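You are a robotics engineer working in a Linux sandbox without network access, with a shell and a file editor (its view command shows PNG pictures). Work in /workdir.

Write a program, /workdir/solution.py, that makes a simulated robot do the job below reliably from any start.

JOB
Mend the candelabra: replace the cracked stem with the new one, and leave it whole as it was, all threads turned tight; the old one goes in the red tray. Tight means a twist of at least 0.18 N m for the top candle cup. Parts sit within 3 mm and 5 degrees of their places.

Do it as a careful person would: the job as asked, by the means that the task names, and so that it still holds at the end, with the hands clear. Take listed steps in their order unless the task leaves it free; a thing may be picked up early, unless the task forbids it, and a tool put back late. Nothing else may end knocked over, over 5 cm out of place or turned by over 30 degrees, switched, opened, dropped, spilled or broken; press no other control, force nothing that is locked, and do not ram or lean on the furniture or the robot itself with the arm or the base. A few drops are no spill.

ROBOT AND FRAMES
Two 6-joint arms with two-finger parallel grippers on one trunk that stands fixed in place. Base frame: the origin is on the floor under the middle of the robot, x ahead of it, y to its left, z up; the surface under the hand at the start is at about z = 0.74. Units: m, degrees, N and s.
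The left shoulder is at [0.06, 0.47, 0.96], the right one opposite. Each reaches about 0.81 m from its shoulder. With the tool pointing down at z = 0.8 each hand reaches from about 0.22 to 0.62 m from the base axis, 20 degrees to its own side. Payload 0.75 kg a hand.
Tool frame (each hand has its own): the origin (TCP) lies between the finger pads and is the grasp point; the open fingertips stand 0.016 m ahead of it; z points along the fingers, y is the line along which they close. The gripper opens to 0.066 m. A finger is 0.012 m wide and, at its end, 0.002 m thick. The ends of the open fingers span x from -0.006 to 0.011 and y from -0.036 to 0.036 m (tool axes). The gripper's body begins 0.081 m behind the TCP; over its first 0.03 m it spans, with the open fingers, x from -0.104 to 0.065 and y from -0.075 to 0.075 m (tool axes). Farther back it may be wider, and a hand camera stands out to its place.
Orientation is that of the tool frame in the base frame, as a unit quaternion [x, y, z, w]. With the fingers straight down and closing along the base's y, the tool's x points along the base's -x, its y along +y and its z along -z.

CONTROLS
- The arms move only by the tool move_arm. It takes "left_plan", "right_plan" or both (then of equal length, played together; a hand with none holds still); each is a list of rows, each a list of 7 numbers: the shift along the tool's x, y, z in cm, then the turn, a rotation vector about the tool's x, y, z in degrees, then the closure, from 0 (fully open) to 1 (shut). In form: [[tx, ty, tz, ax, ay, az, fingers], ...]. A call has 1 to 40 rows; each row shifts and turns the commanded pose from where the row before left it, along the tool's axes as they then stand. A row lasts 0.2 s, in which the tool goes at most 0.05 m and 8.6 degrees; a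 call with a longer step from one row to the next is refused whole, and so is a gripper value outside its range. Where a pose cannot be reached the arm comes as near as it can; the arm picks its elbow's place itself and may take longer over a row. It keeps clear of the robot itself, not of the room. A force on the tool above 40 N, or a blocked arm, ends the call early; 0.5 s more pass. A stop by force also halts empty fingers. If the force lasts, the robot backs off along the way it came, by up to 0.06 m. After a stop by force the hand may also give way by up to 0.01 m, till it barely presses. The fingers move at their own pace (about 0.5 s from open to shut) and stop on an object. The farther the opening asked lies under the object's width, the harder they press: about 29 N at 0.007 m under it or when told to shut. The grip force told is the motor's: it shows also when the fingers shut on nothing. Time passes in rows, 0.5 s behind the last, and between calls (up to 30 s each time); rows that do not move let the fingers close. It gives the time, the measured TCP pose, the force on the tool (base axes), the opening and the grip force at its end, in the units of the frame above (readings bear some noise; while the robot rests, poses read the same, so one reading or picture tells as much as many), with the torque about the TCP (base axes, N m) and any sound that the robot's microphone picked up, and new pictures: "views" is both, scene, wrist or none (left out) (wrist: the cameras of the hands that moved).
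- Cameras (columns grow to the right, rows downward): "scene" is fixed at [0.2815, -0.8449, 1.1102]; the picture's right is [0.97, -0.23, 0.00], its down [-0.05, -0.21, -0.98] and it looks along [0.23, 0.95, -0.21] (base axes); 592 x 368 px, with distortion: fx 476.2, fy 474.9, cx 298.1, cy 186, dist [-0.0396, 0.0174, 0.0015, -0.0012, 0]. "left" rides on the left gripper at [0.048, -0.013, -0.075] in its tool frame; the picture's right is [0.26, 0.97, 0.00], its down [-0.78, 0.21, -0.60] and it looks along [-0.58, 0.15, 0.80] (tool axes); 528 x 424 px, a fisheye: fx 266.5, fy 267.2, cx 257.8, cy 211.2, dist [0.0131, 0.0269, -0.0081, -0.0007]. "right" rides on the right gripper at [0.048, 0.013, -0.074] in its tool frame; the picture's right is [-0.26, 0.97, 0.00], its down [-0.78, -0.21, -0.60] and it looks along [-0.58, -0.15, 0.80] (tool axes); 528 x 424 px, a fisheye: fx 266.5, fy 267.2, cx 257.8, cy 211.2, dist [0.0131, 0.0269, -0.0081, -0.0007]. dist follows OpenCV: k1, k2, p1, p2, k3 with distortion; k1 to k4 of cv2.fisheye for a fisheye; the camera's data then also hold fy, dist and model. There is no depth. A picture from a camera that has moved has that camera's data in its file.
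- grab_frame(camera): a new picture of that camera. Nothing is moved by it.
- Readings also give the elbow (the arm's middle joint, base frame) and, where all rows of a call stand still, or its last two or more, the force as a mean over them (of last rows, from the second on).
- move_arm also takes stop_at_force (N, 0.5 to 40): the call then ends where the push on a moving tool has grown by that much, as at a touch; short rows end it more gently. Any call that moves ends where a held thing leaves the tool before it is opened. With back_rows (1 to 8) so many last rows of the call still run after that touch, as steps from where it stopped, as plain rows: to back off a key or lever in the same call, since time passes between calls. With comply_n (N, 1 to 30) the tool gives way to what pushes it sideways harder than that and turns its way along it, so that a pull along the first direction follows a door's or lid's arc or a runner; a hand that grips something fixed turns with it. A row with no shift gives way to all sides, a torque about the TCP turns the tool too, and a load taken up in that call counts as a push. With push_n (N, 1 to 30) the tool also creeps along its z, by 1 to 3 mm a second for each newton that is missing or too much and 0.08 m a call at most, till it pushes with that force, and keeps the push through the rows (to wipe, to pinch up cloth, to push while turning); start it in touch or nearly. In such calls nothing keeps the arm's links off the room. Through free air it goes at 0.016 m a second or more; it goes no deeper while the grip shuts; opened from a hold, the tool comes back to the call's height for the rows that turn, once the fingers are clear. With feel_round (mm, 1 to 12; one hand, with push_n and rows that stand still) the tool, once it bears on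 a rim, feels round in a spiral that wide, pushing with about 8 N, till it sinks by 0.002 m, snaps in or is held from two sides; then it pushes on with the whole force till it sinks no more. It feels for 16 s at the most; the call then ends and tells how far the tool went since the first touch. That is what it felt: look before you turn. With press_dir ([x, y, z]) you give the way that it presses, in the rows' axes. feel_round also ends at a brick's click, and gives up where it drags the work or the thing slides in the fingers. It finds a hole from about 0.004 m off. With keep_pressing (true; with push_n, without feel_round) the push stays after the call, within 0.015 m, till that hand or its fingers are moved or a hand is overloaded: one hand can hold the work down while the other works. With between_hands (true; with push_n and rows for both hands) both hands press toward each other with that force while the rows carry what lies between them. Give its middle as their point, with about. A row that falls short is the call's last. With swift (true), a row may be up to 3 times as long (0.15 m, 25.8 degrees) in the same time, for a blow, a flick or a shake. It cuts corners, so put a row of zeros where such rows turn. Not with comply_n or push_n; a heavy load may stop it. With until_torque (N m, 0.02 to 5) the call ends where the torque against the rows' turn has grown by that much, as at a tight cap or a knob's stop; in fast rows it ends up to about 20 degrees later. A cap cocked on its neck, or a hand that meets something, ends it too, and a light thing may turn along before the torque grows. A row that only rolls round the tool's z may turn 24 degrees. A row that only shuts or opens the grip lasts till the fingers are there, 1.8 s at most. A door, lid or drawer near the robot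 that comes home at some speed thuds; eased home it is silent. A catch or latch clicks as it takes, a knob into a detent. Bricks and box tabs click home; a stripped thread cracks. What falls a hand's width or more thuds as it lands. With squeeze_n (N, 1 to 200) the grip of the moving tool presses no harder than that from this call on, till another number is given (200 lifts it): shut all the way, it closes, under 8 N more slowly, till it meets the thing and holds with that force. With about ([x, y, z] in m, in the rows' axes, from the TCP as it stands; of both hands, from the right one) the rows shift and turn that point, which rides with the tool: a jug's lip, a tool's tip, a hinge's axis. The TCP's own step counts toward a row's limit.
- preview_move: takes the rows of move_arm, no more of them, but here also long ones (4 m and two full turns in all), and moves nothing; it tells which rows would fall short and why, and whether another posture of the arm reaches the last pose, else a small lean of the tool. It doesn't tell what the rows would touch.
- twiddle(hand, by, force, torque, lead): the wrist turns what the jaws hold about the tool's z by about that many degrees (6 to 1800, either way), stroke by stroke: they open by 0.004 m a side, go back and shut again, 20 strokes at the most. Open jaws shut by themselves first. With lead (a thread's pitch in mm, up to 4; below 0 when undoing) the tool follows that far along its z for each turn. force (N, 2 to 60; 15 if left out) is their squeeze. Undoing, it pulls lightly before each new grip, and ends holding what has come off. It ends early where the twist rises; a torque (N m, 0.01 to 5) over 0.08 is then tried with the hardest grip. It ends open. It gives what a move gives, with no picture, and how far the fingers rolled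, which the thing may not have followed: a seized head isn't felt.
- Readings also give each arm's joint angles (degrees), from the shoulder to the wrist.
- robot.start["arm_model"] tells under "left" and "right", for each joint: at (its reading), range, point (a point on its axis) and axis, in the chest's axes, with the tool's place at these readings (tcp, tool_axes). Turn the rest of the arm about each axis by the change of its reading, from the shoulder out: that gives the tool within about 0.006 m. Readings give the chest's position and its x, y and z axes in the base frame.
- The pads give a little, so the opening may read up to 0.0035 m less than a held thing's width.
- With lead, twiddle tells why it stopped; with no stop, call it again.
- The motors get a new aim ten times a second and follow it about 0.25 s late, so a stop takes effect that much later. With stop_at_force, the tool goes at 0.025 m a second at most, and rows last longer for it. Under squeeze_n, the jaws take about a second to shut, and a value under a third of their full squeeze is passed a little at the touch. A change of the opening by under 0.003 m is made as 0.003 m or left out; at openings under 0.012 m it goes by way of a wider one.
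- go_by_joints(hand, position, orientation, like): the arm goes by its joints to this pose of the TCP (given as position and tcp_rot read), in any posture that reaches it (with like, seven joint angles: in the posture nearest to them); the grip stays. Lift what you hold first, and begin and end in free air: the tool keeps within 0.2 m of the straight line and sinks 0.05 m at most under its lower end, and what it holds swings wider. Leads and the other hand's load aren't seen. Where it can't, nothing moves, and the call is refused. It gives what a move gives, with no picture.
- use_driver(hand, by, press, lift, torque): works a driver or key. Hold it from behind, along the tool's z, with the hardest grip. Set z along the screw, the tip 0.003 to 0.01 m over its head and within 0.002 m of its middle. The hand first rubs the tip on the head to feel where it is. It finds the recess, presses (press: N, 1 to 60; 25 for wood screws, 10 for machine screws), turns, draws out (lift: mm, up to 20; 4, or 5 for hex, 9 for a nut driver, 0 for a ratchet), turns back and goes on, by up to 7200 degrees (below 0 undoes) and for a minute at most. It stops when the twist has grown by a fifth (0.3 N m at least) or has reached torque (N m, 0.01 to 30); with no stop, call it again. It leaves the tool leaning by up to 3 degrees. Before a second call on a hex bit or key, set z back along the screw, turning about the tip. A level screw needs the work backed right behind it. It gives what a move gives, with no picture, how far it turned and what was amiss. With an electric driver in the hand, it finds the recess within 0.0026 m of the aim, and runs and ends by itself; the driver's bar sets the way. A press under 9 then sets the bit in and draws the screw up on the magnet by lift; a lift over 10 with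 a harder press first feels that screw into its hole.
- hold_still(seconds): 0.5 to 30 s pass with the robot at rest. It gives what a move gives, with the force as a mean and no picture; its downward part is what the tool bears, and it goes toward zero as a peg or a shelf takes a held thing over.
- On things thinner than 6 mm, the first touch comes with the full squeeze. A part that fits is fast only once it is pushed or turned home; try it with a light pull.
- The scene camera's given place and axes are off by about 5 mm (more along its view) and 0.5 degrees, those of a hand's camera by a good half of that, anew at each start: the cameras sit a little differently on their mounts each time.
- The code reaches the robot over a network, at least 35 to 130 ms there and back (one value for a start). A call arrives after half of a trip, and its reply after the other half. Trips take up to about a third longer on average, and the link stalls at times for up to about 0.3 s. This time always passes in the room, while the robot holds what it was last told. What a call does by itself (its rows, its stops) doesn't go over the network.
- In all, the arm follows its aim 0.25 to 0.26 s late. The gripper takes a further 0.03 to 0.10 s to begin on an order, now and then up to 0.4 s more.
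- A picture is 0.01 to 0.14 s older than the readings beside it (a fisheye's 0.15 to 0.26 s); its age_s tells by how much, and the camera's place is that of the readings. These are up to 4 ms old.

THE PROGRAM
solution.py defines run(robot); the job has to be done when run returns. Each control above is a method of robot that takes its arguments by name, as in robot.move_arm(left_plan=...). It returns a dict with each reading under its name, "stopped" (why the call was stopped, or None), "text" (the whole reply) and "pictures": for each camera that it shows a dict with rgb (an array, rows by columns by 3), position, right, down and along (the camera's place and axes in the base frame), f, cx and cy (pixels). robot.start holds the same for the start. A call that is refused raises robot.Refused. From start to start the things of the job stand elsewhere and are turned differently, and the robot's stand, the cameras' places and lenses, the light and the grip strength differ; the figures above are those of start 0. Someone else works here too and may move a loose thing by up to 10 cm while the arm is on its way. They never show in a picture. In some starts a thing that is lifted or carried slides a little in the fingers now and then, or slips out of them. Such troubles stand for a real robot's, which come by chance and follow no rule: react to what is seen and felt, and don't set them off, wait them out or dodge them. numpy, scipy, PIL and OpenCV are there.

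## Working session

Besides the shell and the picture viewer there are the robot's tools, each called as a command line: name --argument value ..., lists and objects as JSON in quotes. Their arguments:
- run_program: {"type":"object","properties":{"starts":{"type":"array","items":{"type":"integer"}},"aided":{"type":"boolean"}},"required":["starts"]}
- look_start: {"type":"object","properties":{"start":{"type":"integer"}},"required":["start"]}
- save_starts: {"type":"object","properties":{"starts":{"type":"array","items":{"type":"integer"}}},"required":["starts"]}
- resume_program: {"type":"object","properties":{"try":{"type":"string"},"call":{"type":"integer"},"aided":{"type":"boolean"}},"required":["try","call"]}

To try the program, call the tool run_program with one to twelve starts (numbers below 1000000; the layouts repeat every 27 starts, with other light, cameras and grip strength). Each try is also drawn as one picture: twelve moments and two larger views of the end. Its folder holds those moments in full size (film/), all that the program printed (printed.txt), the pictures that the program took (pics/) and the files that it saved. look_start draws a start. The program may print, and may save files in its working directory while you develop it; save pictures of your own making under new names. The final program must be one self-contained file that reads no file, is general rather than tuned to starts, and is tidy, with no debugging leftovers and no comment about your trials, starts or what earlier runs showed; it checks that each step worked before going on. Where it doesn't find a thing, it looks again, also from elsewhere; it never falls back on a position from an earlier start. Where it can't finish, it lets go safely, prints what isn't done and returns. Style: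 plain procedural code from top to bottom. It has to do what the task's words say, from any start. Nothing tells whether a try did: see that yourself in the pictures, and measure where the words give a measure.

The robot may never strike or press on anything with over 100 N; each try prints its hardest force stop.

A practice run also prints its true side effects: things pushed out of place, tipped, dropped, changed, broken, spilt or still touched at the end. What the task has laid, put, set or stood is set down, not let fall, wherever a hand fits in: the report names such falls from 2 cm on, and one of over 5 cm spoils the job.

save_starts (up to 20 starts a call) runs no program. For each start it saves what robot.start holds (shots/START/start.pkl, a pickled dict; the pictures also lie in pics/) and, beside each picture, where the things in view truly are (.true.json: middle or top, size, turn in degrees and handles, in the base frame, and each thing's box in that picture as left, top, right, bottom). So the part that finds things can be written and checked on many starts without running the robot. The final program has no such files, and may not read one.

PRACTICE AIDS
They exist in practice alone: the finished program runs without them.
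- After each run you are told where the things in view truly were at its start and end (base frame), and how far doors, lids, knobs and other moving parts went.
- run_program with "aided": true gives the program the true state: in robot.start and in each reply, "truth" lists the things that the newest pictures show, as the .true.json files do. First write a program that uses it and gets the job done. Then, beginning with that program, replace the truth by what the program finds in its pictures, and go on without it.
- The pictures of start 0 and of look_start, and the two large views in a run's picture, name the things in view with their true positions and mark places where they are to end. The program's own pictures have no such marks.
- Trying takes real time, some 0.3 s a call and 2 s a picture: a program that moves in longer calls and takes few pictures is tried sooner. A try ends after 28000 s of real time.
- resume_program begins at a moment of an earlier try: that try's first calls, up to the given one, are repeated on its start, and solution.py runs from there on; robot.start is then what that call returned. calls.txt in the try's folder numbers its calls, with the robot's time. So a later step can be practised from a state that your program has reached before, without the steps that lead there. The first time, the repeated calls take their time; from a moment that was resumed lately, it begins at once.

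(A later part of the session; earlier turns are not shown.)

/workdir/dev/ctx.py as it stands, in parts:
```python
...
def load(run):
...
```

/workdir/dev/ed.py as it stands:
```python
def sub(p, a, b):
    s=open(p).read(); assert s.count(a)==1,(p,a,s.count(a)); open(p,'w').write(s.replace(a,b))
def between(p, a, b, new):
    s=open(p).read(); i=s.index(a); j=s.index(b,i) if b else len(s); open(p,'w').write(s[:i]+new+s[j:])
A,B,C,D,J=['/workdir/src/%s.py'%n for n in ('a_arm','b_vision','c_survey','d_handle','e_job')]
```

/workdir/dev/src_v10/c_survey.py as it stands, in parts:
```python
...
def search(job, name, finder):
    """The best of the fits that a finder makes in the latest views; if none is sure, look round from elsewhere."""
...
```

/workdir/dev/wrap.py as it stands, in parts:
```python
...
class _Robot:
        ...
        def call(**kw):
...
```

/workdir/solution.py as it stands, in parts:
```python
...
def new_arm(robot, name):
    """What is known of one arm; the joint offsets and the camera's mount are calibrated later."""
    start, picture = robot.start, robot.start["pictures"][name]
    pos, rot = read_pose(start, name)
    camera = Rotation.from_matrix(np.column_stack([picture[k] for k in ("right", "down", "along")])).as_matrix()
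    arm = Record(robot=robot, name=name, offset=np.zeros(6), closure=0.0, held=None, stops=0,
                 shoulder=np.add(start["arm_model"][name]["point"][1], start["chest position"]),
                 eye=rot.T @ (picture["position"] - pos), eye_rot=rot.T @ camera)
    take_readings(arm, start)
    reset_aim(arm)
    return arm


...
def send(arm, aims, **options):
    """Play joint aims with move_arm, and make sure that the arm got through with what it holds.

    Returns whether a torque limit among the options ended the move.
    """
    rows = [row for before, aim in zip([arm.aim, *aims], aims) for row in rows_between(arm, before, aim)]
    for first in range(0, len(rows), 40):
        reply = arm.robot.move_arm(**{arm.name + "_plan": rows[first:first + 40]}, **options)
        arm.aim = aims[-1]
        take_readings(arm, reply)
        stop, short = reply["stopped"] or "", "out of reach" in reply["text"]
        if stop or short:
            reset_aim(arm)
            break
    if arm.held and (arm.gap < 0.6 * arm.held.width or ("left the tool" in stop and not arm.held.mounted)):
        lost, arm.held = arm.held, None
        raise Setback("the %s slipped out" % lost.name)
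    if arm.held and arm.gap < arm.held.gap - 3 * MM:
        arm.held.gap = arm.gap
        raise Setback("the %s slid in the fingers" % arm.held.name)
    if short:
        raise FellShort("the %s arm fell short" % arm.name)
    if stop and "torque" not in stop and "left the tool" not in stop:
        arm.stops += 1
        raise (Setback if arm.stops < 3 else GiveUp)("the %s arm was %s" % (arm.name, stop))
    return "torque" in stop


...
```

```bash
cd /workdir && python3 - <<'E'
import re,glob,numpy as np
rows=[]
for f in sorted(glob.glob('runs/03[5678]_*/out.txt')+glob.glob('runs/043_*/out.txt')):
    L=[re.sub(r'\s+',' ',l).replace('[ ','[') for l in open(f)]; step=None
    L=[l for l in L if re.search(r'STEP| mv l| gap l',l)]
    for i,l in enumerate(L[:-2]):
        m=re.search(r'STEP (\d+)',l)
        if m: step=int(m.group(1))
        m=re.search(r'gap l 0 -> (\S+) \[([-\d\. ]+)\]',l)
        if m and 'mv l' in L[i+1] and 'mv l' in L[i+2]:
            p=np.array(m.group(2).split(),float)
            if p[2]>800: continue
            e=float(re.search(r'err \[\S+ \S+ (\S+?) ?\]',L[i+1]).group(1)); q=re.search(r'q \[(.*?)\]',L[i+1]).group(1)
            t=lambda x:int(re.match(r'\[\d+ (\d+)s',x).group(1))
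            rows.append((np.hypot(p[0]-60,p[1]-470),step,m.group(1),e,q,t(L[i+2])-t(L[i+1]),f.split('/')[1]))
rows.sort(reverse=True)
for r in [r for r in rows if r[1]==10][:16]: print('%.0f'%r[0],*r[1:])
print()
for r in [r for r in rows if r[1]!=10][:8]: print('%.0f'%r[0],*r[1:])
E
grep -n "^def best_place" -A75 src/c_survey.py
```

```text
605 10 29.5 -7.1 3. 50. -2. 4 035_start38
604 10 29.5 -5.1 8. 53. 1. 3 037_start150
601 10 29.6 -4.8 1. 52. 1. 4 036_start143
599 10 29.6 -5.8 3. 48. 5. 4 043_start215
599 10 29.6 -2.8 -3. 51. 2. 3 038_start175
597 10 29.6 -6.0 8. 51. 1. 3 043_start204
595 10 29.6 -7.9 3. 48. 5. 4 037_start161
594 10 29.6 -6.4 -0. 48. 3. 4 036_start139
594 10 29.5 -4.9 8. 50. 1. 4 035_start42
594 10 29.5 -8.0 0. 48. -2. 4 043_start216
594 10 29.6 -5.0 -3. 49. 2. 3 035_start121
591 10 29.4 -4.8 3. 47. 5. 3 035_start107
590 10 29.4 -5.1 -2. 46. -2. 4 038_start164
590 10 29.6 -2.8 3. 49. -0. 3 036_start153
588 10 29.6 -4.7 -3. 48. 2. 4 037_start148
588 10 29.5 -6.9 -3. 46. -1. 4 043_start218

698 8 50.0 -2.7 -13. 31. 19. 4 043_start217
676 8 51.3 -7.2 -11. 43. -116. 11 035_start42
670 7 51.0 -7.2 2. 46. -1. 4 043_start214
641 8 51.2 0.7 -1. -24. -1. 4 043_start213
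637 8 50.2 -1.7 -2. -25. 2. 4 035_start121
637 8 50.0 -4.7 -3. -24. 3. 5 037_start148
635 8 50.9 -1.6 0. -22. -0. 3 036_start136
631 12 54.9 -4.8 -1. 51. -1. 3 036_start141
305:def best_place(job, part, margins):
306-    """Where a part stands, if that will do; else the cell with the widest margins, and among ample ones, one near the candelabra."""
307-    margin = np.min(margins, axis=0)
308-    if margin.max() < -0.015:
309-        raise GiveUp("there is no room on the table")
310-    if not part.mounted and not toppled(part) and margin.flat[norm(GRID - part.pos).argmin()] > -0.005:
311-        return at_height(part.pos, TABLE)
312-    return GRID.reshape(-1, 3)[(np.minimum(margin, 0.025) - 0.02 * norm(GRID - job.foot)).argmax()]
313-
314-
315-def loose_parts(job):
316-    return [part for part in job.parts if not part.mounted]
317-
318-
319-def middle_of(part):
320-    return part.pos + part.height * part.rot[:, 2]
321-
322-
323-def toppled(part):
324-    return part.rot[2, 2] < 0.999
325-
326-
327-def discarded(job):
328-    return not job.old.mounted and norm((middle_of(job.old) - job.tray.pos) * FLAT) < 55 * MM
329-
330-
331-def next_stem(job):
332-    """The stem whose turn it is, if any."""
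333-    return job.old if not discarded(job) else job.new if not job.new.mounted else None
334-
335-
336-def standing_discs(job, without=None):
337-    return [disc for part in loose_parts(job) if part is not without for disc in part_discs(part, middle_of(part), part.rot[:, 0])]
338-
339-
340-def candelabra_discs(job, part):
341-    """The rod and, for a part that goes on above it, the arm piece."""
342-    if part.seat <= job.branches.seat:
343-        return [(job.foot, 0.015)]
344-    return part_discs(job.branches, job.foot, job.branches.rot[:, 0] if job.branches.mounted else heading(job.branches.faced))
345-
346-
347-def tall_discs(job, part):
348-    """What the hand must keep clear of while it handles a part on the table."""
349-    stems = [middle_of(stem) for stem in loose_parts(job) if stem.shape is STEM and stem is not part]
350-    return candelabra_discs(job, part) + [(pos, 0.015) for pos in stems + [job.tray.pos]]
351-
352-
353-def at_relay(job, stem):
354-    return job.relay is not None and not (stem.mounted or toppled(stem)) and norm((stem.pos - job.relay) * FLAT) < 20 * MM
355-
356-
357-def plan_relay(job, stem):
358-    """Choose the place where the left hand can take a stem from the side, and the right hand the cracked one."""
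359-    left, right = job.left, job.right
360-    radius, hands = norm((GRID - left.shoulder) * FLAT), hand_discs(left, GRID, LOW_HAND)
361-    off_deck = hand_discs(left, GRID, [(-0.175, 0)])[0][0][..., 0] - DECK_EDGE - 0.05
362-    margins = [off_deck, radius - 0.38, 0.64 - radius, job.room - 0.06, clearance_on(job.headroom, hands),
363-               clearance(hands, [(job.tray.pos, 0.07)])]
364-    if stem is job.old:
365-        hands += hand_discs(right, GRID, LOW_HAND[:2])
366-        margins.append(0.71 - norm((GRID - right.shoulder) * FLAT))
367-    movable = np.maximum(clearance(hands + [(GRID, 0.055)], standing_discs(job, stem)), -0.012)
368-    tall = clearance(hands + hand_discs(left, GRID, STEEP_HAND), tall_discs(job, stem))
369-    job.relay = best_place(job, stem, margins + [movable, tall])
370-
371-
372-def stem_lanes(job):
373-    """Discs that have to stay free for the stems and for the hands that hold them low over the table."""
374-    if not next_stem(job):
375-        return []
376-    lanes = hand_discs(job.left, job.relay, LOW_HAND + [(0, 0.05)]) + hand_discs(job.left, job.foot, LOW_HAND[:2])
377-    return lanes + hand_discs(job.right, job.relay, [(-0.08, 0.06)]) * (not discarded(job))
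378-
379-
380-def askew(job, part):
```

```bash
cd /workdir && cat > dev/around.py <<'E'
"""around.py RUN scale call...: the last picture before each call, for runs without the wrapper"""
import glob,os,sys
from PIL import Image,ImageDraw
d=glob.glob('runs/%s*/'%sys.argv[1])[0]; k=float(sys.argv[2]); calls=list(map(int,sys.argv[3:]))
grabs=[int(l.split()[0]) for l in open(d+'calls.txt') if 'grab' in l]
pics=sorted((p for p in glob.glob(d+'pics/*.png') if not os.path.basename(p).startswith('000')),key=lambda p:int(os.path.basename(p).split('_')[0]))
print(len(grabs),len(pics)); pairs=list(zip(grabs,pics)); w,h=int(528*k),int(424*k)
im=Image.new('RGB',(w*4,h*((len(calls)+3)//4)))
for i,c in enumerate(calls):
    g,p=[x for x in pairs if x[0]<=c][-1]; t=Image.open(p).resize((w,h)); ImageDraw.Draw(t).text((4,4),'%d %s'%(g,os.path.basename(p)),fill='yellow'); im.paste(t,((i%4)*w,(i//4)*h))
im.save('dev/m.png')
E
for r in 224 235; do grep go_by runs/045_start$r/calls.txt | awk '{printf "%s:%s ", $1,$2}'; echo; done; grep grab runs/045_start224/calls.txt | awk '$1>200{printf "%s ", $1}'
```

```text
1:0.8 2:1.6 134:242.7 216:397.4 277:556.7 349:718.9 507:1022.3 550:1159.1 587:1287.4 591:1294.8 599:1316.5 601:1319.1 663:1459.5 812:1744.4 
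1:0.8 2:1.5 88:159.8 345:641.3 387:774.6 421:896.6 425:905.0 433:927.9 632:1328.9 661:1358.0 
208 211 223 225 227 229 231 233 235 237 239 241 243 245 247 249 251 253 255 257 259 262 270 273 284 286 288 290 292 294 296 298 300 302 304 306 309 317 320 324 331 333 336 340 347 352 355 361 369 376 378 380 382 384 386 388 390 392 394 396 398 401 405 413 416 420 422 427 431 433 436 441 447 450 456 459 465 472 474 477 481 484 491 498 500 503 514 516 518 520 522 524 526 528 530 532 534 537 544 557 559 561 563 565 567 569 571 573 575 577 580 593 605 607 609 611 613 615 617 619 621 623 625 628 635 641 644 651 654 660 669 671 674 680 682 685 690 693 698 705 707 710 715 718 724 731 733 736 741 745 748 753 756 759 768 771 776 781 786 791 797 802 807 815 837 839 841 
```

```bash
cd /workdir && python3 dev/around.py 045_start224 0.6 273 286 317 320 324 333 336 340 347 355 500 503 516 537 544 559 580 593 607 635 641 644 651 654
```

```text
220 220
```

View /workdir/dev/m.png

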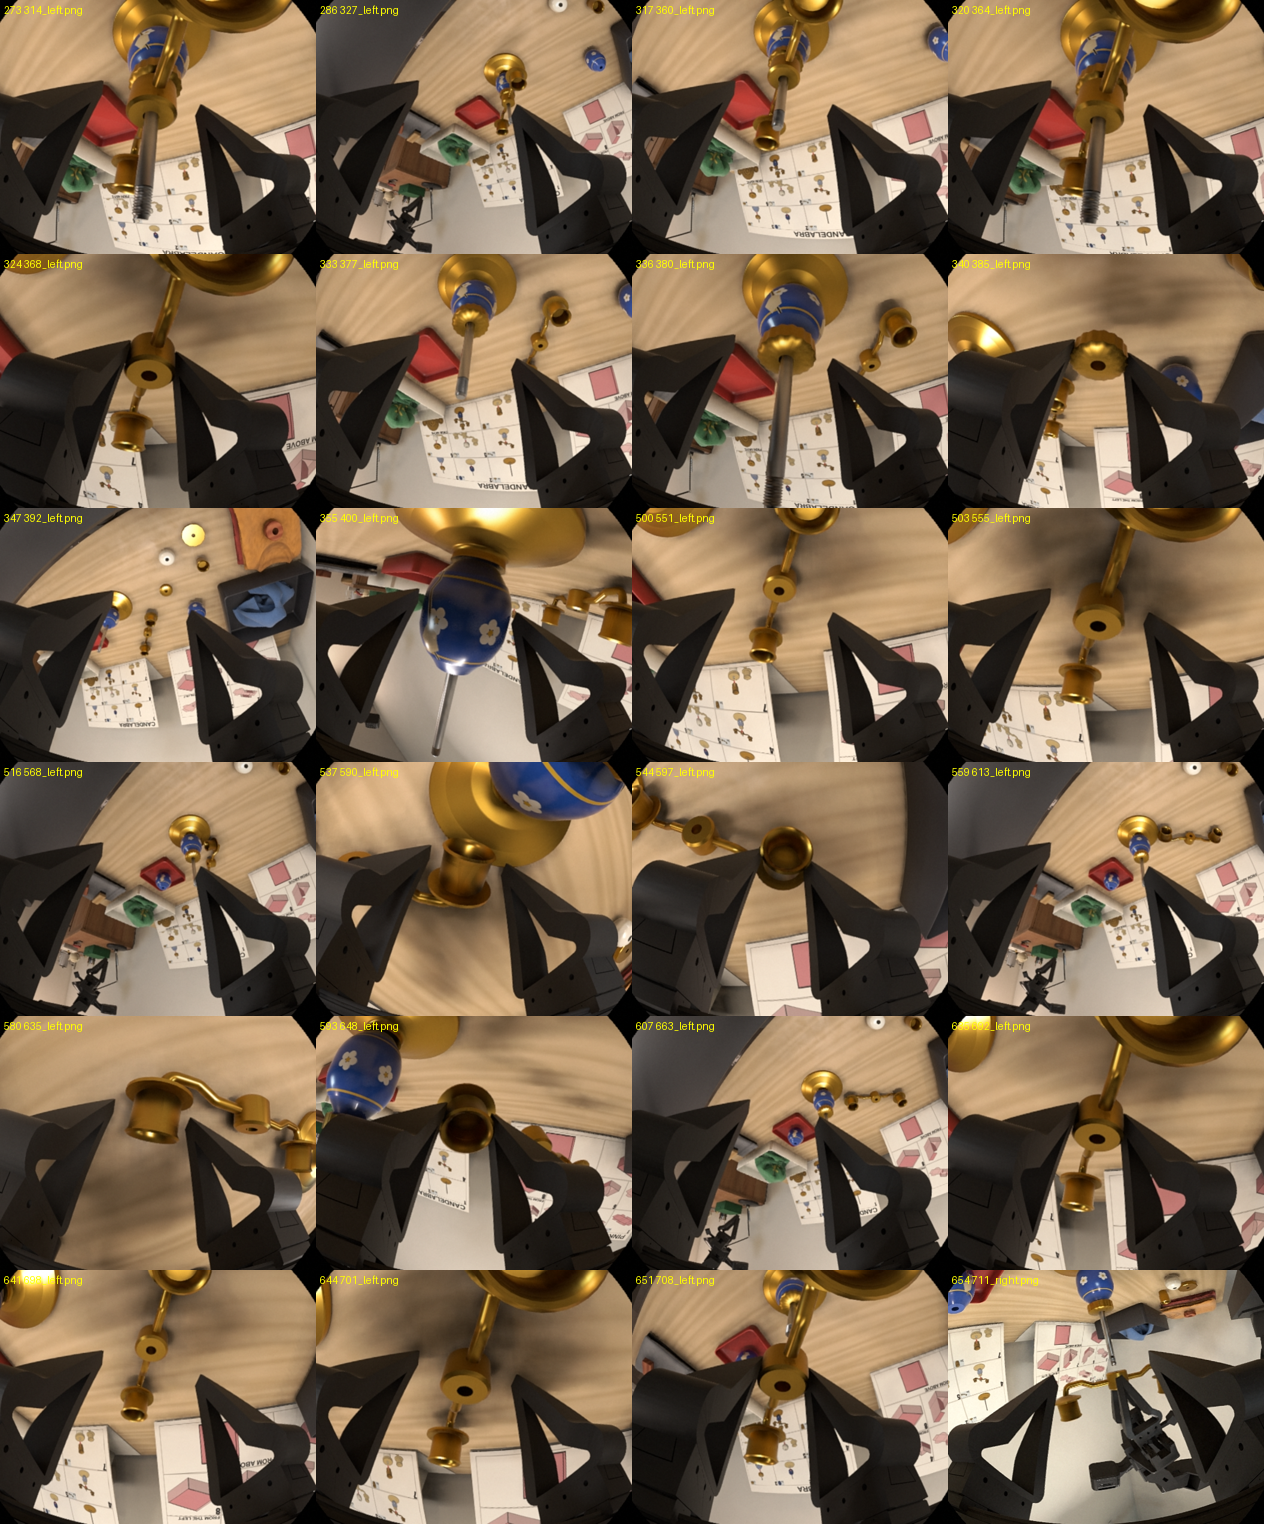

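```bash
cd /workdir && python3 - <<'E'
exec(open('dev/ed.py').read())
sub(A,'stops=0,','stops=[],')
sub(A,'''        arm.stops += 1
        raise (Setback if arm.stops < 3 else GiveUp)(''','''        arm.stops.append(stop)
        knocks = [words for words in arm.stops if "was blocked;" not in words]  # the stops that name a force or a contact
        raise (Setback if len(knocks) < 3 else GiveUp)(''')
E
cat src/*.py > solution.py && cp solution.py dev/final_v11.py && diff dev/final_v10.py solution.py; python3 - <<'E'
import pickle,glob,numpy as np,solution as S
start=pickle.load(open(sorted(glob.glob('shots/*/start.pkl'))[0],'rb'))
class R:
    class Refused(Exception): pass
    def go_by_joints(self,**k): return start
    def move_arm(self,**k): return dict(start,stopped=self.words,text=self.words)
r=R(); r.start=start; arm=S.new_arm(r,'left')
for w in ['the arm was blocked; x']*3+['the force on the tool passed its limit; x','the arm was blocked (hand on something outside); x','the force on the tool passed its limit; x']:
    r.words=w
    try: S.send(arm,[arm.aim])
    except Exception as e: print(type(e).__name__,end=' ')
E
md5sum solution.py
```

```text
169c169
<     arm = Record(robot=robot, name=name, offset=np.zeros(6), closure=0.0, held=None, stops=0,
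---
>     arm = Record(robot=robot, name=name, offset=np.zeros(6), closure=0.0, held=None, stops=[],
230,231c230,232
<         arm.stops += 1
<         raise (Setback if arm.stops < 3 else GiveUp)("the %s arm was %s" % (arm.name, stop))
---
>         arm.stops.append(stop)
>         knocks = [words for words in arm.stops if "was blocked;" not in words]  # the stops that name a force or a contact
>         raise (Setback if len(knocks) < 3 else GiveUp)("the %s arm was %s" % (arm.name, stop))
Setback Setback Setback Setback Setback GiveUp 8cd168044a211993e124eace96ab24e3  solution.py
```

run_program --starts '[237,238,239,242,243,245,254,256,258,260]' --aided false

```text
start 237: the program ran to its end; ended at 1093 s after 601 calls; force stops 0; side effects: none; picture: runs/048_start237/film.png
truly, at the start (base frame, m): candelabra foot middle [0.419, 0.159, 0.833], turned -25.0 degrees; new stem middle [0.435, 0.292, 0.773], turned -78.0 degrees; brass collar middle [0.419, 0.159, 0.84], turned -25.0 degrees; brass arm piece middle [0.419, 0.159, 0.87], turned -25.0 degrees; white china ball middle [0.419, 0.159, 0.887], turned -25.0 degrees; brass drip pan middle [0.419, 0.159, 0.909], turned -25.0 degrees; top candle cup middle [0.419, 0.159, 0.933], turned -25.0 degrees; cracked stem middle [0.419, 0.159, 0.8], turned -25.0 degrees; scrap tray top [0.44, -0.128, 0.744], turned -79.0 degrees; red tray middle [0.44, -0.128, 0.754], turned -79.0 degrees; cedar ring middle [0.335, 0.555, 0.79], turned -81.0 degrees; folded orange t-shirt middle [0.336, 0.56, 0.771], turned -89.0 degrees; cedar block middle [0.295, -0.385, 0.779], turned -73.0 degrees
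truly, at the end (base frame, m): candelabra foot middle [0.42, 0.159, 0.833], turned -26.0 degrees; new stem middle [0.421, 0.159, 0.8], turned -88.0 degrees; brass collar middle [0.421, 0.159, 0.84], turned -26.0 degrees; brass arm piece middle [0.421, 0.159, 0.87], turned -26.0 degrees; white china ball middle [0.421, 0.159, 0.887], turned -1.0 degrees; brass drip pan middle [0.421, 0.159, 0.909], turned -28.0 degrees; top candle cup middle [0.42, 0.159, 0.933], turned -177.0 degrees; cracked stem middle [0.444, -0.122, 0.776], turned -57.0 degrees; scrap tray top [0.441, -0.128, 0.744], turned -79.0 degrees; brush middle [0.37, -0.385, 0.784], turned -88.0 degrees; cedar block middle [0.295, -0.385, 0.779], turned -73.0 degrees; folded grey shorts middle [0.336, -0.382, 0.763], turned -89.0 degrees; green t-shirt middle [0.57, -0.351, 0.776], its own corners (two of the hem, then the upper outer ends) [[0.491, -0.355, 0.745], [0.563, -0.347, 0.745], [0.619, -0.449, 0.745], [0.515, -0.274, 0.745]], the middle of its top edge [0.654, -0.374, 0.749], 21% lying open; folded black shorts middle [0.323, -0.392, 0.747], turned -91.0 degrees; red tray middle [0.441, -0.128, 0.754], turned -79.0 degrees; white tray middle [0.567, -0.36, 0.765], turned -90.0 degrees
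Setback: the collar slipped out.
Setback: the ball slipped out.
The candle cup is tight: the wrist read 0.35 N m.
The candelabra is mended.

start 238: the program ran to its end; ended at 913 s after 477 calls; force stops 0; side effects: none; picture: runs/048_start238/film.png
truly, at the start (base frame, m): candelabra foot middle [0.477, 0.088, 0.833], turned 10.0 degrees; new stem middle [0.458, 0.296, 0.773], turned -106.0 degrees; brass collar middle [0.477, 0.088, 0.84], turned 10.0 degrees; brass arm piece middle [0.477, 0.088, 0.87], turned 10.0 degrees; white china ball middle [0.477, 0.088, 0.887], turned 10.0 degrees; brass drip pan middle [0.477, 0.088, 0.909], turned 10.0 degrees; top candle cup middle [0.477, 0.088, 0.933], turned 10.0 degrees; cracked stem middle [0.477, 0.088, 0.8], turned 10.0 degrees; scrap tray top [0.464, -0.114, 0.744], turned -62.0 degrees; red tray middle [0.464, -0.114, 0.754], turned -62.0 degrees; cedar block middle [0.295, -0.385, 0.779], turned -73.0 degrees; brush middle [0.37, -0.385, 0.784], turned -88.0 degrees; folded grey shorts middle [0.336, -0.382, 0.763], turned -89.0 degrees; folded black shorts middle [0.323, -0.392, 0.747], turned -91.0 degrees
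truly, at the end (base frame, m): candelabra foot middle [0.477, 0.088, 0.833], turned 9.0 degrees; new stem middle [0.477, 0.087, 0.8], turned -135.0 degrees; brass collar middle [0.477, 0.088, 0.84], turned 9.0 degrees; brass arm piece middle [0.477, 0.088, 0.87], turned 10.0 degrees; white china ball middle [0.477, 0.088, 0.887], turned 10.0 degrees; brass drip pan middle [0.477, 0.088, 0.909], turned 9.0 degrees; top candle cup middle [0.477, 0.088, 0.933], turned 122.0 degrees; cracked stem middle [0.467, -0.111, 0.776], turned -21.0 degrees; scrap tray top [0.464, -0.114, 0.744], turned -62.0 degrees; brush middle [0.37, -0.385, 0.784], turned -88.0 degrees; folded grey shorts middle [0.336, -0.382, 0.763], turned -89.0 degrees; green t-shirt middle [0.57, -0.351, 0.776], its own corners (two of the hem, then the upper outer ends) [[0.491, -0.355, 0.745], [0.563, -0.347, 0.745], [0.619, -0.449, 0.745], [0.515, -0.274, 0.745]], the middle of its top edge [0.654, -0.374, 0.749], 21% lying open; folded black shorts middle [0.323, -0.392, 0.747], turned -91.0 degrees; white tray middle [0.567, -0.36, 0.765], turned -90.0 degrees; red tray middle [0.464, -0.114, 0.754], turned -62.0 degrees; cedar ring middle [0.335, 0.555, 0.79], turned -81.0 degrees
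The candle cup is tight: the wrist read 0.38 N m.
The candelabra is mended.

start 239: the program ran to its end; ended at 906 s after 486 calls; force stops 0; side effects: none; picture: runs/048_start239/film.png
truly, at the start (base frame, m): candelabra foot middle [0.462, 0.172, 0.833], turned 32.0 degrees; new stem middle [0.515, 0.322, 0.773], turned -127.0 degrees; brass collar middle [0.462, 0.172, 0.84], turned 32.0 degrees; brass arm piece middle [0.462, 0.172, 0.87], turned 32.0 degrees; white china ball middle [0.462, 0.172, 0.887], turned 32.0 degrees; brass drip pan middle [0.462, 0.172, 0.909], turned 32.0 degrees; top candle cup middle [0.462, 0.172, 0.933], turned 32.0 degrees; cracked stem middle [0.462, 0.172, 0.8], turned 32.0 degrees; scrap tray top [0.425, -0.101, 0.744], turned -90.0 degrees; red tray middle [0.425, -0.101, 0.754], turned -90.0 degrees; cedar ring middle [0.335, 0.555, 0.79], turned -81.0 degrees; folded orange t-shirt middle [0.336, 0.56, 0.771], turned -89.0 degrees; folded red t-shirt middle [0.335, 0.552, 0.75], turned -91.0 degrees; blue shorts middle [0.571, 0.53, 0.775], its own corners (two of the hem, then the upper outer ends) [[0.522, 0.546, 0.745], [0.564, 0.43, 0.745], [0.605, 0.478, 0.745], [0.602, 0.523, 0.745]], the middle of its top edge [0.665, 0.559, 0.749], 26% lying open; tub middle [0.567, 0.53, 0.777], turned -90.0 degrees; box leaflet middle [0.779, 0.345, 0.873], turned -90.0 degrees
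truly, at the end (base frame, m): candelabra foot middle [0.461, 0.171, 0.833], turned 32.0 degrees; new stem middle [0.462, 0.171, 0.8], turned -176.0 degrees; brass collar middle [0.462, 0.171, 0.84], turned 33.0 degrees; brass arm piece middle [0.462, 0.171, 0.87], turned 32.0 degrees; white china ball middle [0.462, 0.171, 0.887], turned 32.0 degrees; brass drip pan middle [0.462, 0.172, 0.909], turned 33.0 degrees; top candle cup middle [0.461, 0.171, 0.933], turned -97.0 degrees; cracked stem middle [0.426, -0.102, 0.776], turned 9.0 degrees; scrap tray top [0.425, -0.101, 0.744], turned -90.0 degrees; brush middle [0.37, -0.385, 0.784], turned -88.0 degrees; cedar block middle [0.295, -0.385, 0.779], turned -73.0 degrees; folded grey shorts middle [0.336, -0.382, 0.763], turned -89.0 degrees; green t-shirt middle [0.57, -0.351, 0.776], its own corners (two of the hem, then the upper outer ends) [[0.491, -0.355, 0.745], [0.563, -0.347, 0.745], [0.619, -0.449, 0.745], [0.515, -0.274, 0.745]], the middle of its top edge [0.654, -0.374, 0.749], 21% lying open; folded black shorts middle [0.323, -0.392, 0.747], turned -91.0 degrees; white tray middle [0.567, -0.36, 0.765], turned -90.0 degrees; red tray middle [0.425, -0.101, 0.754], turned -90.0 degrees
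The candle cup is tight: the wrist read 0.34 N m.
The candelabra is mended.

start 242: the program ran to its end; ended at 1037 s after 583 calls; force stops 0; side effects: none; picture: runs/048_start242/film.png
truly, at the start (base frame, m): candelabra foot middle [0.432, 0.046, 0.833], turned 48.0 degrees; new stem middle [0.503, 0.314, 0.773], turned -52.0 degrees; brass collar middle [0.432, 0.046, 0.84], turned 48.0 degrees; brass arm piece middle [0.432, 0.046, 0.87], turned 48.0 degrees; white china ball middle [0.432, 0.046, 0.887], turned 48.0 degrees; brass drip pan middle [0.432, 0.046, 0.909], turned 48.0 degrees; top candle cup middle [0.432, 0.046, 0.933], turned 48.0 degrees; cracked stem middle [0.432, 0.046, 0.8], turned 48.0 degrees; scrap tray top [0.448, -0.124, 0.744], turned -100.0 degrees; red tray middle [0.448, -0.124, 0.754], turned -100.0 degrees; cedar block middle [0.295, -0.385, 0.779], turned -73.0 degrees; brush middle [0.37, -0.385, 0.784], turned -88.0 degrees; folded grey shorts middle [0.336, -0.382, 0.763], turned -89.0 degrees; folded black shorts middle [0.323, -0.392, 0.747], turned -91.0 degrees
truly, at the end (base frame, m): candelabra foot middle [0.446, 0.043, 0.833], turned 25.0 degrees; new stem middle [0.446, 0.042, 0.8], turned -110.0 degrees; brass collar middle [0.446, 0.042, 0.84], turned 26.0 degrees; brass arm piece middle [0.446, 0.042, 0.87], turned 25.0 degrees; white china ball middle [0.447, 0.043, 0.887], turned 27.0 degrees; brass drip pan middle [0.447, 0.043, 0.909], turned 25.0 degrees; top candle cup middle [0.446, 0.043, 0.933], turned 120.0 degrees; cracked stem middle [0.456, -0.121, 0.776], turned 21.0 degrees; scrap tray top [0.45, -0.122, 0.744], turned -100.0 degrees; brush middle [0.37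, -0.385, 0.784], turned -88.0 degrees; folded grey shorts middle [0.336, -0.382, 0.763], turned -89.0 degrees; cedar block middle [0.295, -0.385, 0.779], turned -73.0 degrees; green t-shirt middle [0.57, -0.351, 0.776], its own corners (two of the hem, then the upper outer ends) [[0.491, -0.355, 0.745], [0.563, -0.347, 0.745], [0.619, -0.449, 0.745], [0.515, -0.274, 0.745]], the middle of its top edge [0.654, -0.374, 0.749], 21% lying open; folded black shorts middle [0.323, -0.392, 0.747], turned -91.0 degrees; white tray middle [0.567, -0.36, 0.765], turned -90.0 degrees; red tray middle [0.45, -0.122, 0.754], turned -100.0 degrees
Setback: the candle cup slid in the fingers.
The candle cup is tight: the wrist read 0.37 N m.
The candelabra is mended.

start 243: the program ran to its end; ended at 1274 s after 650 calls; force stops 0; side effects: none; picture: runs/048_start243/film.png
truly, at the start (base frame, m): candelabra foot middle [0.399, 0.207, 0.833], turned 1.0 degrees; new stem middle [0.514, 0.356, 0.773], turned -69.0 degrees; brass collar middle [0.399, 0.207, 0.84], turned 1.0 degrees; brass arm piece middle [0.399, 0.207, 0.87], turned 1.0 degrees; white china ball middle [0.399, 0.207, 0.887], turned 1.0 degrees; brass drip pan middle [0.399, 0.207, 0.909], turned 1.0 degrees; top candle cup middle [0.399, 0.207, 0.933], turned 1.0 degrees; cracked stem middle [0.399, 0.207, 0.8], turned 1.0 degrees; scrap tray top [0.509, -0.069, 0.744], turned -85.0 degrees; red tray middle [0.509, -0.069, 0.754], turned -85.0 degrees; cedar block middle [0.295, -0.335, 0.779], turned -73.0 degrees; brush middle [0.37, -0.335, 0.784], turned -88.0 degrees; folded grey shorts middle [0.336, -0.332, 0.763], turned -89.0 degrees; folded black shorts middle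 [0.323, -0.342, 0.747], turned -91.0 degrees
truly, at the end (base frame, m): candelabra foot middle [0.399, 0.207, 0.833], turned 0.0 degrees; new stem middle [0.398, 0.206, 0.8], turned -94.0 degrees; brass collar middle [0.399, 0.207, 0.84], turned 0.0 degrees; brass arm piece middle [0.398, 0.207, 0.87], turned 0.0 degrees; white china ball middle [0.398, 0.207, 0.887], turned 3.0 degrees; brass drip pan middle [0.399, 0.207, 0.909], turned 1.0 degrees; top candle cup middle [0.399, 0.207, 0.933], turned -111.0 degrees; cracked stem middle [0.512, -0.068, 0.776], turned -35.0 degrees; scrap tray top [0.509, -0.068, 0.744], turned -85.0 degrees; brush middle [0.37, -0.335, 0.784], turned -88.0 degrees; cedar block middle [0.295, -0.335, 0.779], turned -73.0 degrees; folded grey shorts middle [0.336, -0.332, 0.763], turned -89.0 degrees; folded black shorts middle [0.323, -0.342, 0.747], turned -91.0 degrees; green t-shirt middle [0.57, -0.301, 0.776], its own corners (two of the hem, then the upper outer ends) [[0.491, -0.305, 0.745], [0.563, -0.297, 0.745], [0.619, -0.399, 0.745], [0.515, -0.224, 0.745]], the middle of its top edge [0.654, -0.324, 0.749], 21% lying open; white tray middle [0.567, -0.31, 0.765], turned -90.0 degrees; red tray middle [0.509, -0.068, 0.754], turned -85.0 degrees
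Setback: the cracked stem is not where it was.
Setback: the arm piece slipped out.
The candle cup is tight: the wrist read 0.36 N m.
The candelabra is mended.

start 245: the program ran to its end; ended at 1419 s after 713 calls; force stops 0; side effects: none; picture: runs/048_start245/film.png
truly, at the start (base frame, m): candelabra foot middle [0.449, 0.038, 0.833], turned -14.0 degrees; new stem middle [0.484, 0.286, 0.773], turned -74.0 degrees; brass collar middle [0.449, 0.038, 0.84], turned -14.0 degrees; brass arm piece middle [0.449, 0.038, 0.87], turned -14.0 degrees; white china ball middle [0.449, 0.038, 0.887], turned -14.0 degrees; brass drip pan middle [0.449, 0.038, 0.909], turned -14.0 degrees; top candle cup middle [0.449, 0.038, 0.933], turned -14.0 degrees; cracked stem middle [0.449, 0.038, 0.8], turned -14.0 degrees; scrap tray top [0.521, -0.115, 0.744], turned -91.0 degrees; red tray middle [0.521, -0.115, 0.754], turned -91.0 degrees; cedar block middle [0.295, -0.385, 0.779], turned -73.0 degrees; brush middle [0.37, -0.385, 0.784], turned -88.0 degrees; folded grey shorts middle [0.336, -0.382, 0.763], turned -89.0 degrees
truly, at the end (base frame, m): candelabra foot middle [0.45, 0.039, 0.833], turned -12.0 degrees; new stem middle [0.451, 0.039, 0.8], turned -94.0 degrees; brass collar middle [0.451, 0.039, 0.84], turned -13.0 degrees; brass arm piece middle [0.451, 0.039, 0.87], turned -13.0 degrees; white china ball middle [0.45, 0.039, 0.887], turned 131.0 degrees; brass drip pan middle [0.45, 0.039, 0.909], turned -12.0 degrees; top candle cup middle [0.45, 0.039, 0.933], turned -112.0 degrees; cracked stem middle [0.524, -0.114, 0.776], turned -42.0 degrees; scrap tray top [0.521, -0.115, 0.744], turned -91.0 degrees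; brush middle [0.37, -0.385, 0.784], turned -88.0 degrees; folded grey shorts middle [0.336, -0.382, 0.763], turned -89.0 degrees; green t-shirt middle [0.57, -0.351, 0.776], its own corners (two of the hem, then the upper outer ends) [[0.491, -0.355, 0.745], [0.563, -0.347, 0.745], [0.619, -0.449, 0.745], [0.515, -0.274, 0.745]], the middle of its top edge [0.654, -0.374, 0.749], 21% lying open; folded black shorts middle [0.323, -0.392, 0.747], turned -91.0 degrees; white tray middle [0.567, -0.36, 0.765], turned -90.0 degrees; red tray middle [0.521, -0.115, 0.754], turned -91.0 degrees; cedar ring middle [0.335, 0.555, 0.79], turned -81.0 degrees
Setback: the ball slipped out.
Setback: the arm piece slipped out.
Setback: the ball slipped out.
The candle cup is tight: the wrist read 0.38 N m.
The candelabra is mended.

start 254: the program ran to its end; ended at 922 s after 506 calls; force stops 0; side effects: none; picture: runs/048_start254/film.png
truly, at the start (base frame, m): candelabra foot middle [0.398, 0.098, 0.833], turned -41.0 degrees; new stem middle [0.466, 0.265, 0.773], turned -113.0 degrees; brass collar middle [0.398, 0.098, 0.84], turned -41.0 degrees; brass arm piece middle [0.398, 0.098, 0.87], turned -41.0 degrees; white china ball middle [0.398, 0.098, 0.887], turned -41.0 degrees; brass drip pan middle [0.398, 0.098, 0.909], turned -41.0 degrees; top candle cup middle [0.398, 0.098, 0.933], turned -41.0 degrees; cracked stem middle [0.398, 0.098, 0.8], turned -41.0 degrees; scrap tray top [0.496, -0.159, 0.744], turned -94.0 degrees; cedar ring middle [0.335, 0.505, 0.79], turned -81.0 degrees; folded orange t-shirt middle [0.336, 0.51, 0.771], turned -89.0 degrees; folded red t-shirt middle [0.335, 0.502, 0.75], turned -91.0 degrees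; red tray middle [0.496, -0.159, 0.754], turned -94.0 degrees; blue shorts middle [0.571, 0.48, 0.775], its own corners (two of the hem, then the upper outer ends) [[0.522, 0.496, 0.745], [0.564, 0.38, 0.745], [0.605, 0.428, 0.745], [0.602, 0.473, 0.745]], the middle of its top edge [0.665, 0.509, 0.749], 26% lying open; tub middle [0.567, 0.48, 0.777], turned -90.0 degrees; cedar block middle [0.295, -0.435, 0.779], turned -73.0 degrees
truly, at the end (base frame, m): candelabra foot middle [0.398, 0.096, 0.833], turned -42.0 degrees; new stem middle [0.398, 0.095, 0.8], turned -155.0 degrees; brass collar middle [0.398, 0.095, 0.84], turned -38.0 degrees; brass arm piece middle [0.399, 0.096, 0.87], turned -42.0 degrees; white china ball middle [0.399, 0.096, 0.887], turned -38.0 degrees; brass drip pan middle [0.399, 0.096, 0.909], turned -41.0 degrees; top candle cup middle [0.398, 0.096, 0.933], turned 92.0 degrees; cracked stem middle [0.506, -0.154, 0.776], turned -70.0 degrees; scrap tray top [0.496, -0.159, 0.744], turned -94.0 degrees; brush middle [0.37, -0.435, 0.784], turned -88.0 degrees; folded grey shorts middle [0.336, -0.432, 0.763], turned -89.0 degrees; green t-shirt middle [0.57, -0.401, 0.776], its own corners (two of the hem, then the upper outer ends) [[0.491, -0.405, 0.745], [0.563, -0.397, 0.745], [0.619, -0.499, 0.745], [0.515, -0.324, 0.745]], the middle of its top edge [0.654, -0.424, 0.749], 21% lying open; red tray middle [0.496, -0.159, 0.754], turned -94.0 degrees; folded black shorts middle [0.323, -0.442, 0.747], turned -91.0 degrees; white tray middle [0.567, -0.41, 0.765], turned -90.0 degrees; cedar ring middle [0.336, 0.507, 0.79], turned -81.0 degrees
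The candle cup is tight: the wrist read 0.35 N m.
The candelabra is mended.

start 256: the program ran to its end; ended at 1012 s after 554 calls; force stops 0; side effects: none; picture: runs/048_start256/film.png
truly, at the start (base frame, m): candelabra foot middle [0.378, -0.007, 0.833], turned -71.0 degrees; new stem middle [0.482, 0.282, 0.773], turned -86.0 degrees; brass collar middle [0.378, -0.007, 0.84], turned -71.0 degrees; brass arm piece middle [0.378, -0.007, 0.87], turned -71.0 degrees; white china ball middle [0.378, -0.007, 0.887], turned -71.0 degrees; brass drip pan middle [0.378, -0.007, 0.909], turned -71.0 degrees; top candle cup middle [0.378, -0.007, 0.933], turned -71.0 degrees; cracked stem middle [0.378, -0.007, 0.8], turned -71.0 degrees; scrap tray top [0.478, -0.161, 0.744], turned -89.0 degrees; red tray middle [0.478, -0.161, 0.754], turned -89.0 degrees; brush middle [0.37, -0.435, 0.784], turned -88.0 degrees; cedar block middle [0.295, -0.435, 0.779], turned -73.0 degrees; folded grey shorts middle [0.336, -0.432, 0.763], turned -89.0 degrees; folded black shorts middle [0.323, -0.442, 0.747], turned -91.0 degrees; green t-shirt middle [0.57, -0.401, 0.776], its own corners (two of the hem, then the upper outer ends) [[0.491, -0.405, 0.745], [0.563, -0.397, 0.745], [0.619, -0.499, 0.745], [0.515, -0.324, 0.745]], the middle of its top edge [0.654, -0.424, 0.749], 21% lying open
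truly, at the end (base frame, m): candelabra foot middle [0.392, -0.01, 0.833], turned -81.0 degrees; new stem middle [0.393, -0.01, 0.8], turned -169.0 degrees; brass collar middle [0.393, -0.01, 0.84], turned -81.0 degrees; brass arm piece middle [0.392, -0.011, 0.87], turned -80.0 degrees; white china ball middle [0.392, -0.011, 0.887], turned -80.0 degrees; brass drip pan middle [0.392, -0.011, 0.909], turned -81.0 degrees; top candle cup middle [0.392, -0.01, 0.933], turned 29.0 degrees; cracked stem middle [0.479, -0.16, 0.776], turned -95.0 degrees; scrap tray top [0.478, -0.161, 0.744], turned -89.0 degrees; brush middle [0.37, -0.435, 0.784], turned -88.0 degrees; folded grey shorts middle [0.336, -0.432, 0.763], turned -89.0 degrees; red tray middle [0.478, -0.161, 0.754], turned -89.0 degrees; cedar block middle [0.295, -0.435, 0.779], turned -73.0 degrees; green t-shirt middle [0.57, -0.401, 0.776], its own corners (two of the hem, then the upper outer ends) [[0.491, -0.405, 0.745], [0.563, -0.397, 0.745], [0.619, -0.499, 0.745], [0.515, -0.324, 0.745]], the middle of its top edge [0.654, -0.424, 0.749], 21% lying open; folded black shorts middle [0.323, -0.442, 0.747], turned -91.0 degrees; white tray middle [0.567, -0.41, 0.765], turned -90.0 degrees
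Setback: the candle cup slid in the fingers.
The candle cup is tight: the wrist read 0.38 N m.
The candelabra is mended.

start 258: the program ran to its end; ended at 914 s after 487 calls; force stops 0; side effects: none; picture: runs/048_start258/film.png
truly, at the start (base frame, m): candelabra foot middle [0.446, 0.057, 0.833], turned -50.0 degrees; new stem middle [0.473, 0.295, 0.773], turned -109.0 degrees; brass collar middle [0.446, 0.057, 0.84], turned -50.0 degrees; brass arm piece middle [0.446, 0.057, 0.87], turned -50.0 degrees; white china ball middle [0.446, 0.057, 0.887], turned -50.0 degrees; brass drip pan middle [0.446, 0.057, 0.909], turned -50.0 degrees; top candle cup middle [0.446, 0.057, 0.933], turned -50.0 degrees; cracked stem middle [0.446, 0.057, 0.8], turned -50.0 degrees; scrap tray top [0.517, -0.123, 0.744], turned -81.0 degrees; red tray middle [0.517, -0.123, 0.754], turned -81.0 degrees; cedar block middle [0.295, -0.385, 0.779], turned -73.0 degrees; brush middle [0.37, -0.385, 0.784], turned -88.0 degrees; folded grey shorts middle [0.336, -0.382, 0.763], turned -89.0 degrees; folded black shorts middle [0.323, -0.392, 0.747], turned -91.0 degrees
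truly, at the end (base frame, m): candelabra foot middle [0.447, 0.056, 0.833], turned -51.0 degrees; new stem middle [0.447, 0.056, 0.8], turned -146.0 degrees; brass collar middle [0.448, 0.057, 0.84], turned -51.0 degrees; brass arm piece middle [0.447, 0.056, 0.87], turned -50.0 degrees; white china ball middle [0.447, 0.056, 0.887], turned -51.0 degrees; brass drip pan middle [0.447, 0.057, 0.909], turned -50.0 degrees; top candle cup middle [0.447, 0.056, 0.933], turned 99.0 degrees; cracked stem middle [0.524, -0.121, 0.776], turned -81.0 degrees; scrap tray top [0.517, -0.123, 0.744], turned -81.0 degrees; brush middle [0.37, -0.385, 0.784], turned -88.0 degrees; folded grey shorts middle [0.336, -0.382, 0.763], turned -89.0 degrees; green t-shirt middle [0.57, -0.351, 0.776], its own corners (two of the hem, then the upper outer ends) [[0.491, -0.355, 0.745], [0.563, -0.347, 0.745], [0.619, -0.449, 0.745], [0.515, -0.274, 0.745]], the middle of its top edge [0.654, -0.374, 0.749], 21% lying open; folded black shorts middle [0.323, -0.392, 0.747], turned -91.0 degrees; white tray middle [0.567, -0.36, 0.765], turned -90.0 degrees; red tray middle [0.517, -0.123, 0.754], turned -81.0 degrees; cedar ring middle [0.335, 0.555, 0.79], turned -81.0 degrees
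The candle cup is tight: the wrist read 0.34 N m.
The candelabra is mended.

start 260: the program ran to its end; ended at 936 s after 505 calls; force stops 0; side effects: none; picture: runs/048_start260/film.png
truly, at the start (base frame, m): candelabra foot middle [0.375, 0.349, 0.833], turned 20.0 degrees; new stem middle [0.526, 0.379, 0.773], turned -99.0 degrees; brass collar middle [0.375, 0.349, 0.84], turned 20.0 degrees; brass arm piece middle [0.375, 0.349, 0.87], turned 20.0 degrees; white china ball middle [0.375, 0.349, 0.887], turned 20.0 degrees; brass drip pan middle [0.375, 0.349, 0.909], turned 20.0 degrees; top candle cup middle [0.375, 0.349, 0.933], turned 20.0 degrees; cracked stem middle [0.375, 0.349, 0.8], turned 20.0 degrees; scrap tray top [0.556, 0.003, 0.744], turned -65.0 degrees; brush middle [0.42, -0.285, 0.784], turned -88.0 degrees; cedar block middle [0.345, -0.285, 0.779], turned -73.0 degrees; folded grey shorts middle [0.386, -0.282, 0.763], turned -89.0 degrees; folded black shorts middle [0.373, -0.292, 0.747], turned -91.0 degrees; cedar ring middle [0.385, 0.655, 0.79], turned -81.0 degrees; folded orange t-shirt middle [0.386, 0.66, 0.771], turned -89.0 degrees; folded red t-shirt middle [0.385, 0.652, 0.75], turned -91.0 degrees
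truly, at the end (base frame, m): candelabra foot middle [0.375, 0.348, 0.833], turned 17.0 degrees; new stem middle [0.375, 0.348, 0.8], turned -104.0 degrees; brass collar middle [0.375, 0.348, 0.84], turned 18.0 degrees; brass arm piece middle [0.375, 0.348, 0.87], turned 17.0 degrees; white china ball middle [0.375, 0.348, 0.887], turned 19.0 degrees; brass drip pan middle [0.375, 0.348, 0.909], turned 17.0 degrees; top candle cup middle [0.375, 0.348, 0.933], turned 18.0 degrees; cracked stem middle [0.559, 0.004, 0.776], turned -24.0 degrees; scrap tray top [0.556, 0.003, 0.744], turned -65.0 degrees; brush middle [0.42, -0.285, 0.784], turned -88.0 degrees; cedar block middle [0.345, -0.285, 0.779], turned -73.0 degrees; folded grey shorts middle [0.386, -0.282, 0.763], turned -89.0 degrees; folded black shorts middle [0.373, -0.292, 0.747], turned -91.0 degrees; green t-shirt middle [0.62, -0.251, 0.776], its own corners (two of the hem, then the upper outer ends) [[0.541, -0.255, 0.745], [0.613, -0.247, 0.745], [0.669, -0.349, 0.745], [0.565, -0.174, 0.745]], the middle of its top edge [0.704, -0.274, 0.749], 21% lying open; white tray middle [0.617, -0.26, 0.765], turned -90.0 degrees; red tray middle [0.556, 0.003, 0.754], turned -65.0 degrees
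The candle cup is tight: the wrist read 0.39 N m.
The candelabra is mended.
```

```bash
cd /workdir && md5sum solution.py runs/048_start242/solution.py && N=$(wc -l < runs/048_start242/calls.txt) && python3 dev/around.py 048_start242 0.75 $(grep grab runs/048_start242/calls.txt | tail -3 | cut -d' ' -f1)
```

```text
8cd168044a211993e124eace96ab24e3  solution.py
8cd168044a211993e124eace96ab24e3  runs/048_start242/solution.py
126 126
```

View /workdir/dev/m.png

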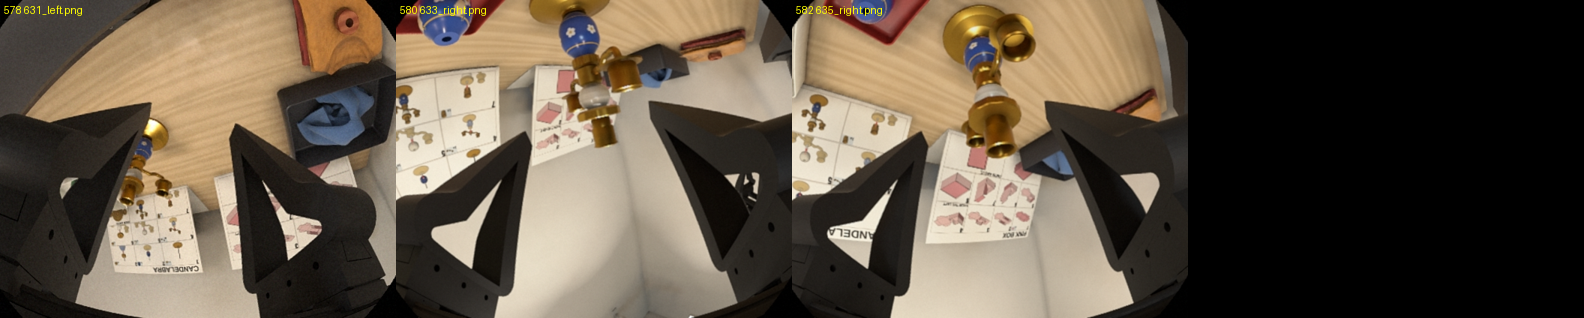

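```bash
cd /workdir && md5sum solution.py dev/final_v11.py && python3 -c "import ast;ast.parse(open('solution.py').read());print('parses')" && wc -l solution.py && grep -nE "open\(|truth|pickle|imwrite|\.save\(|np\.load" solution.py || true
```

```text
8cd168044a211993e124eace96ab24e3  solution.py
8cd168044a211993e124eace96ab24e3  dev/final_v11.py
parses
1855 solution.py
```

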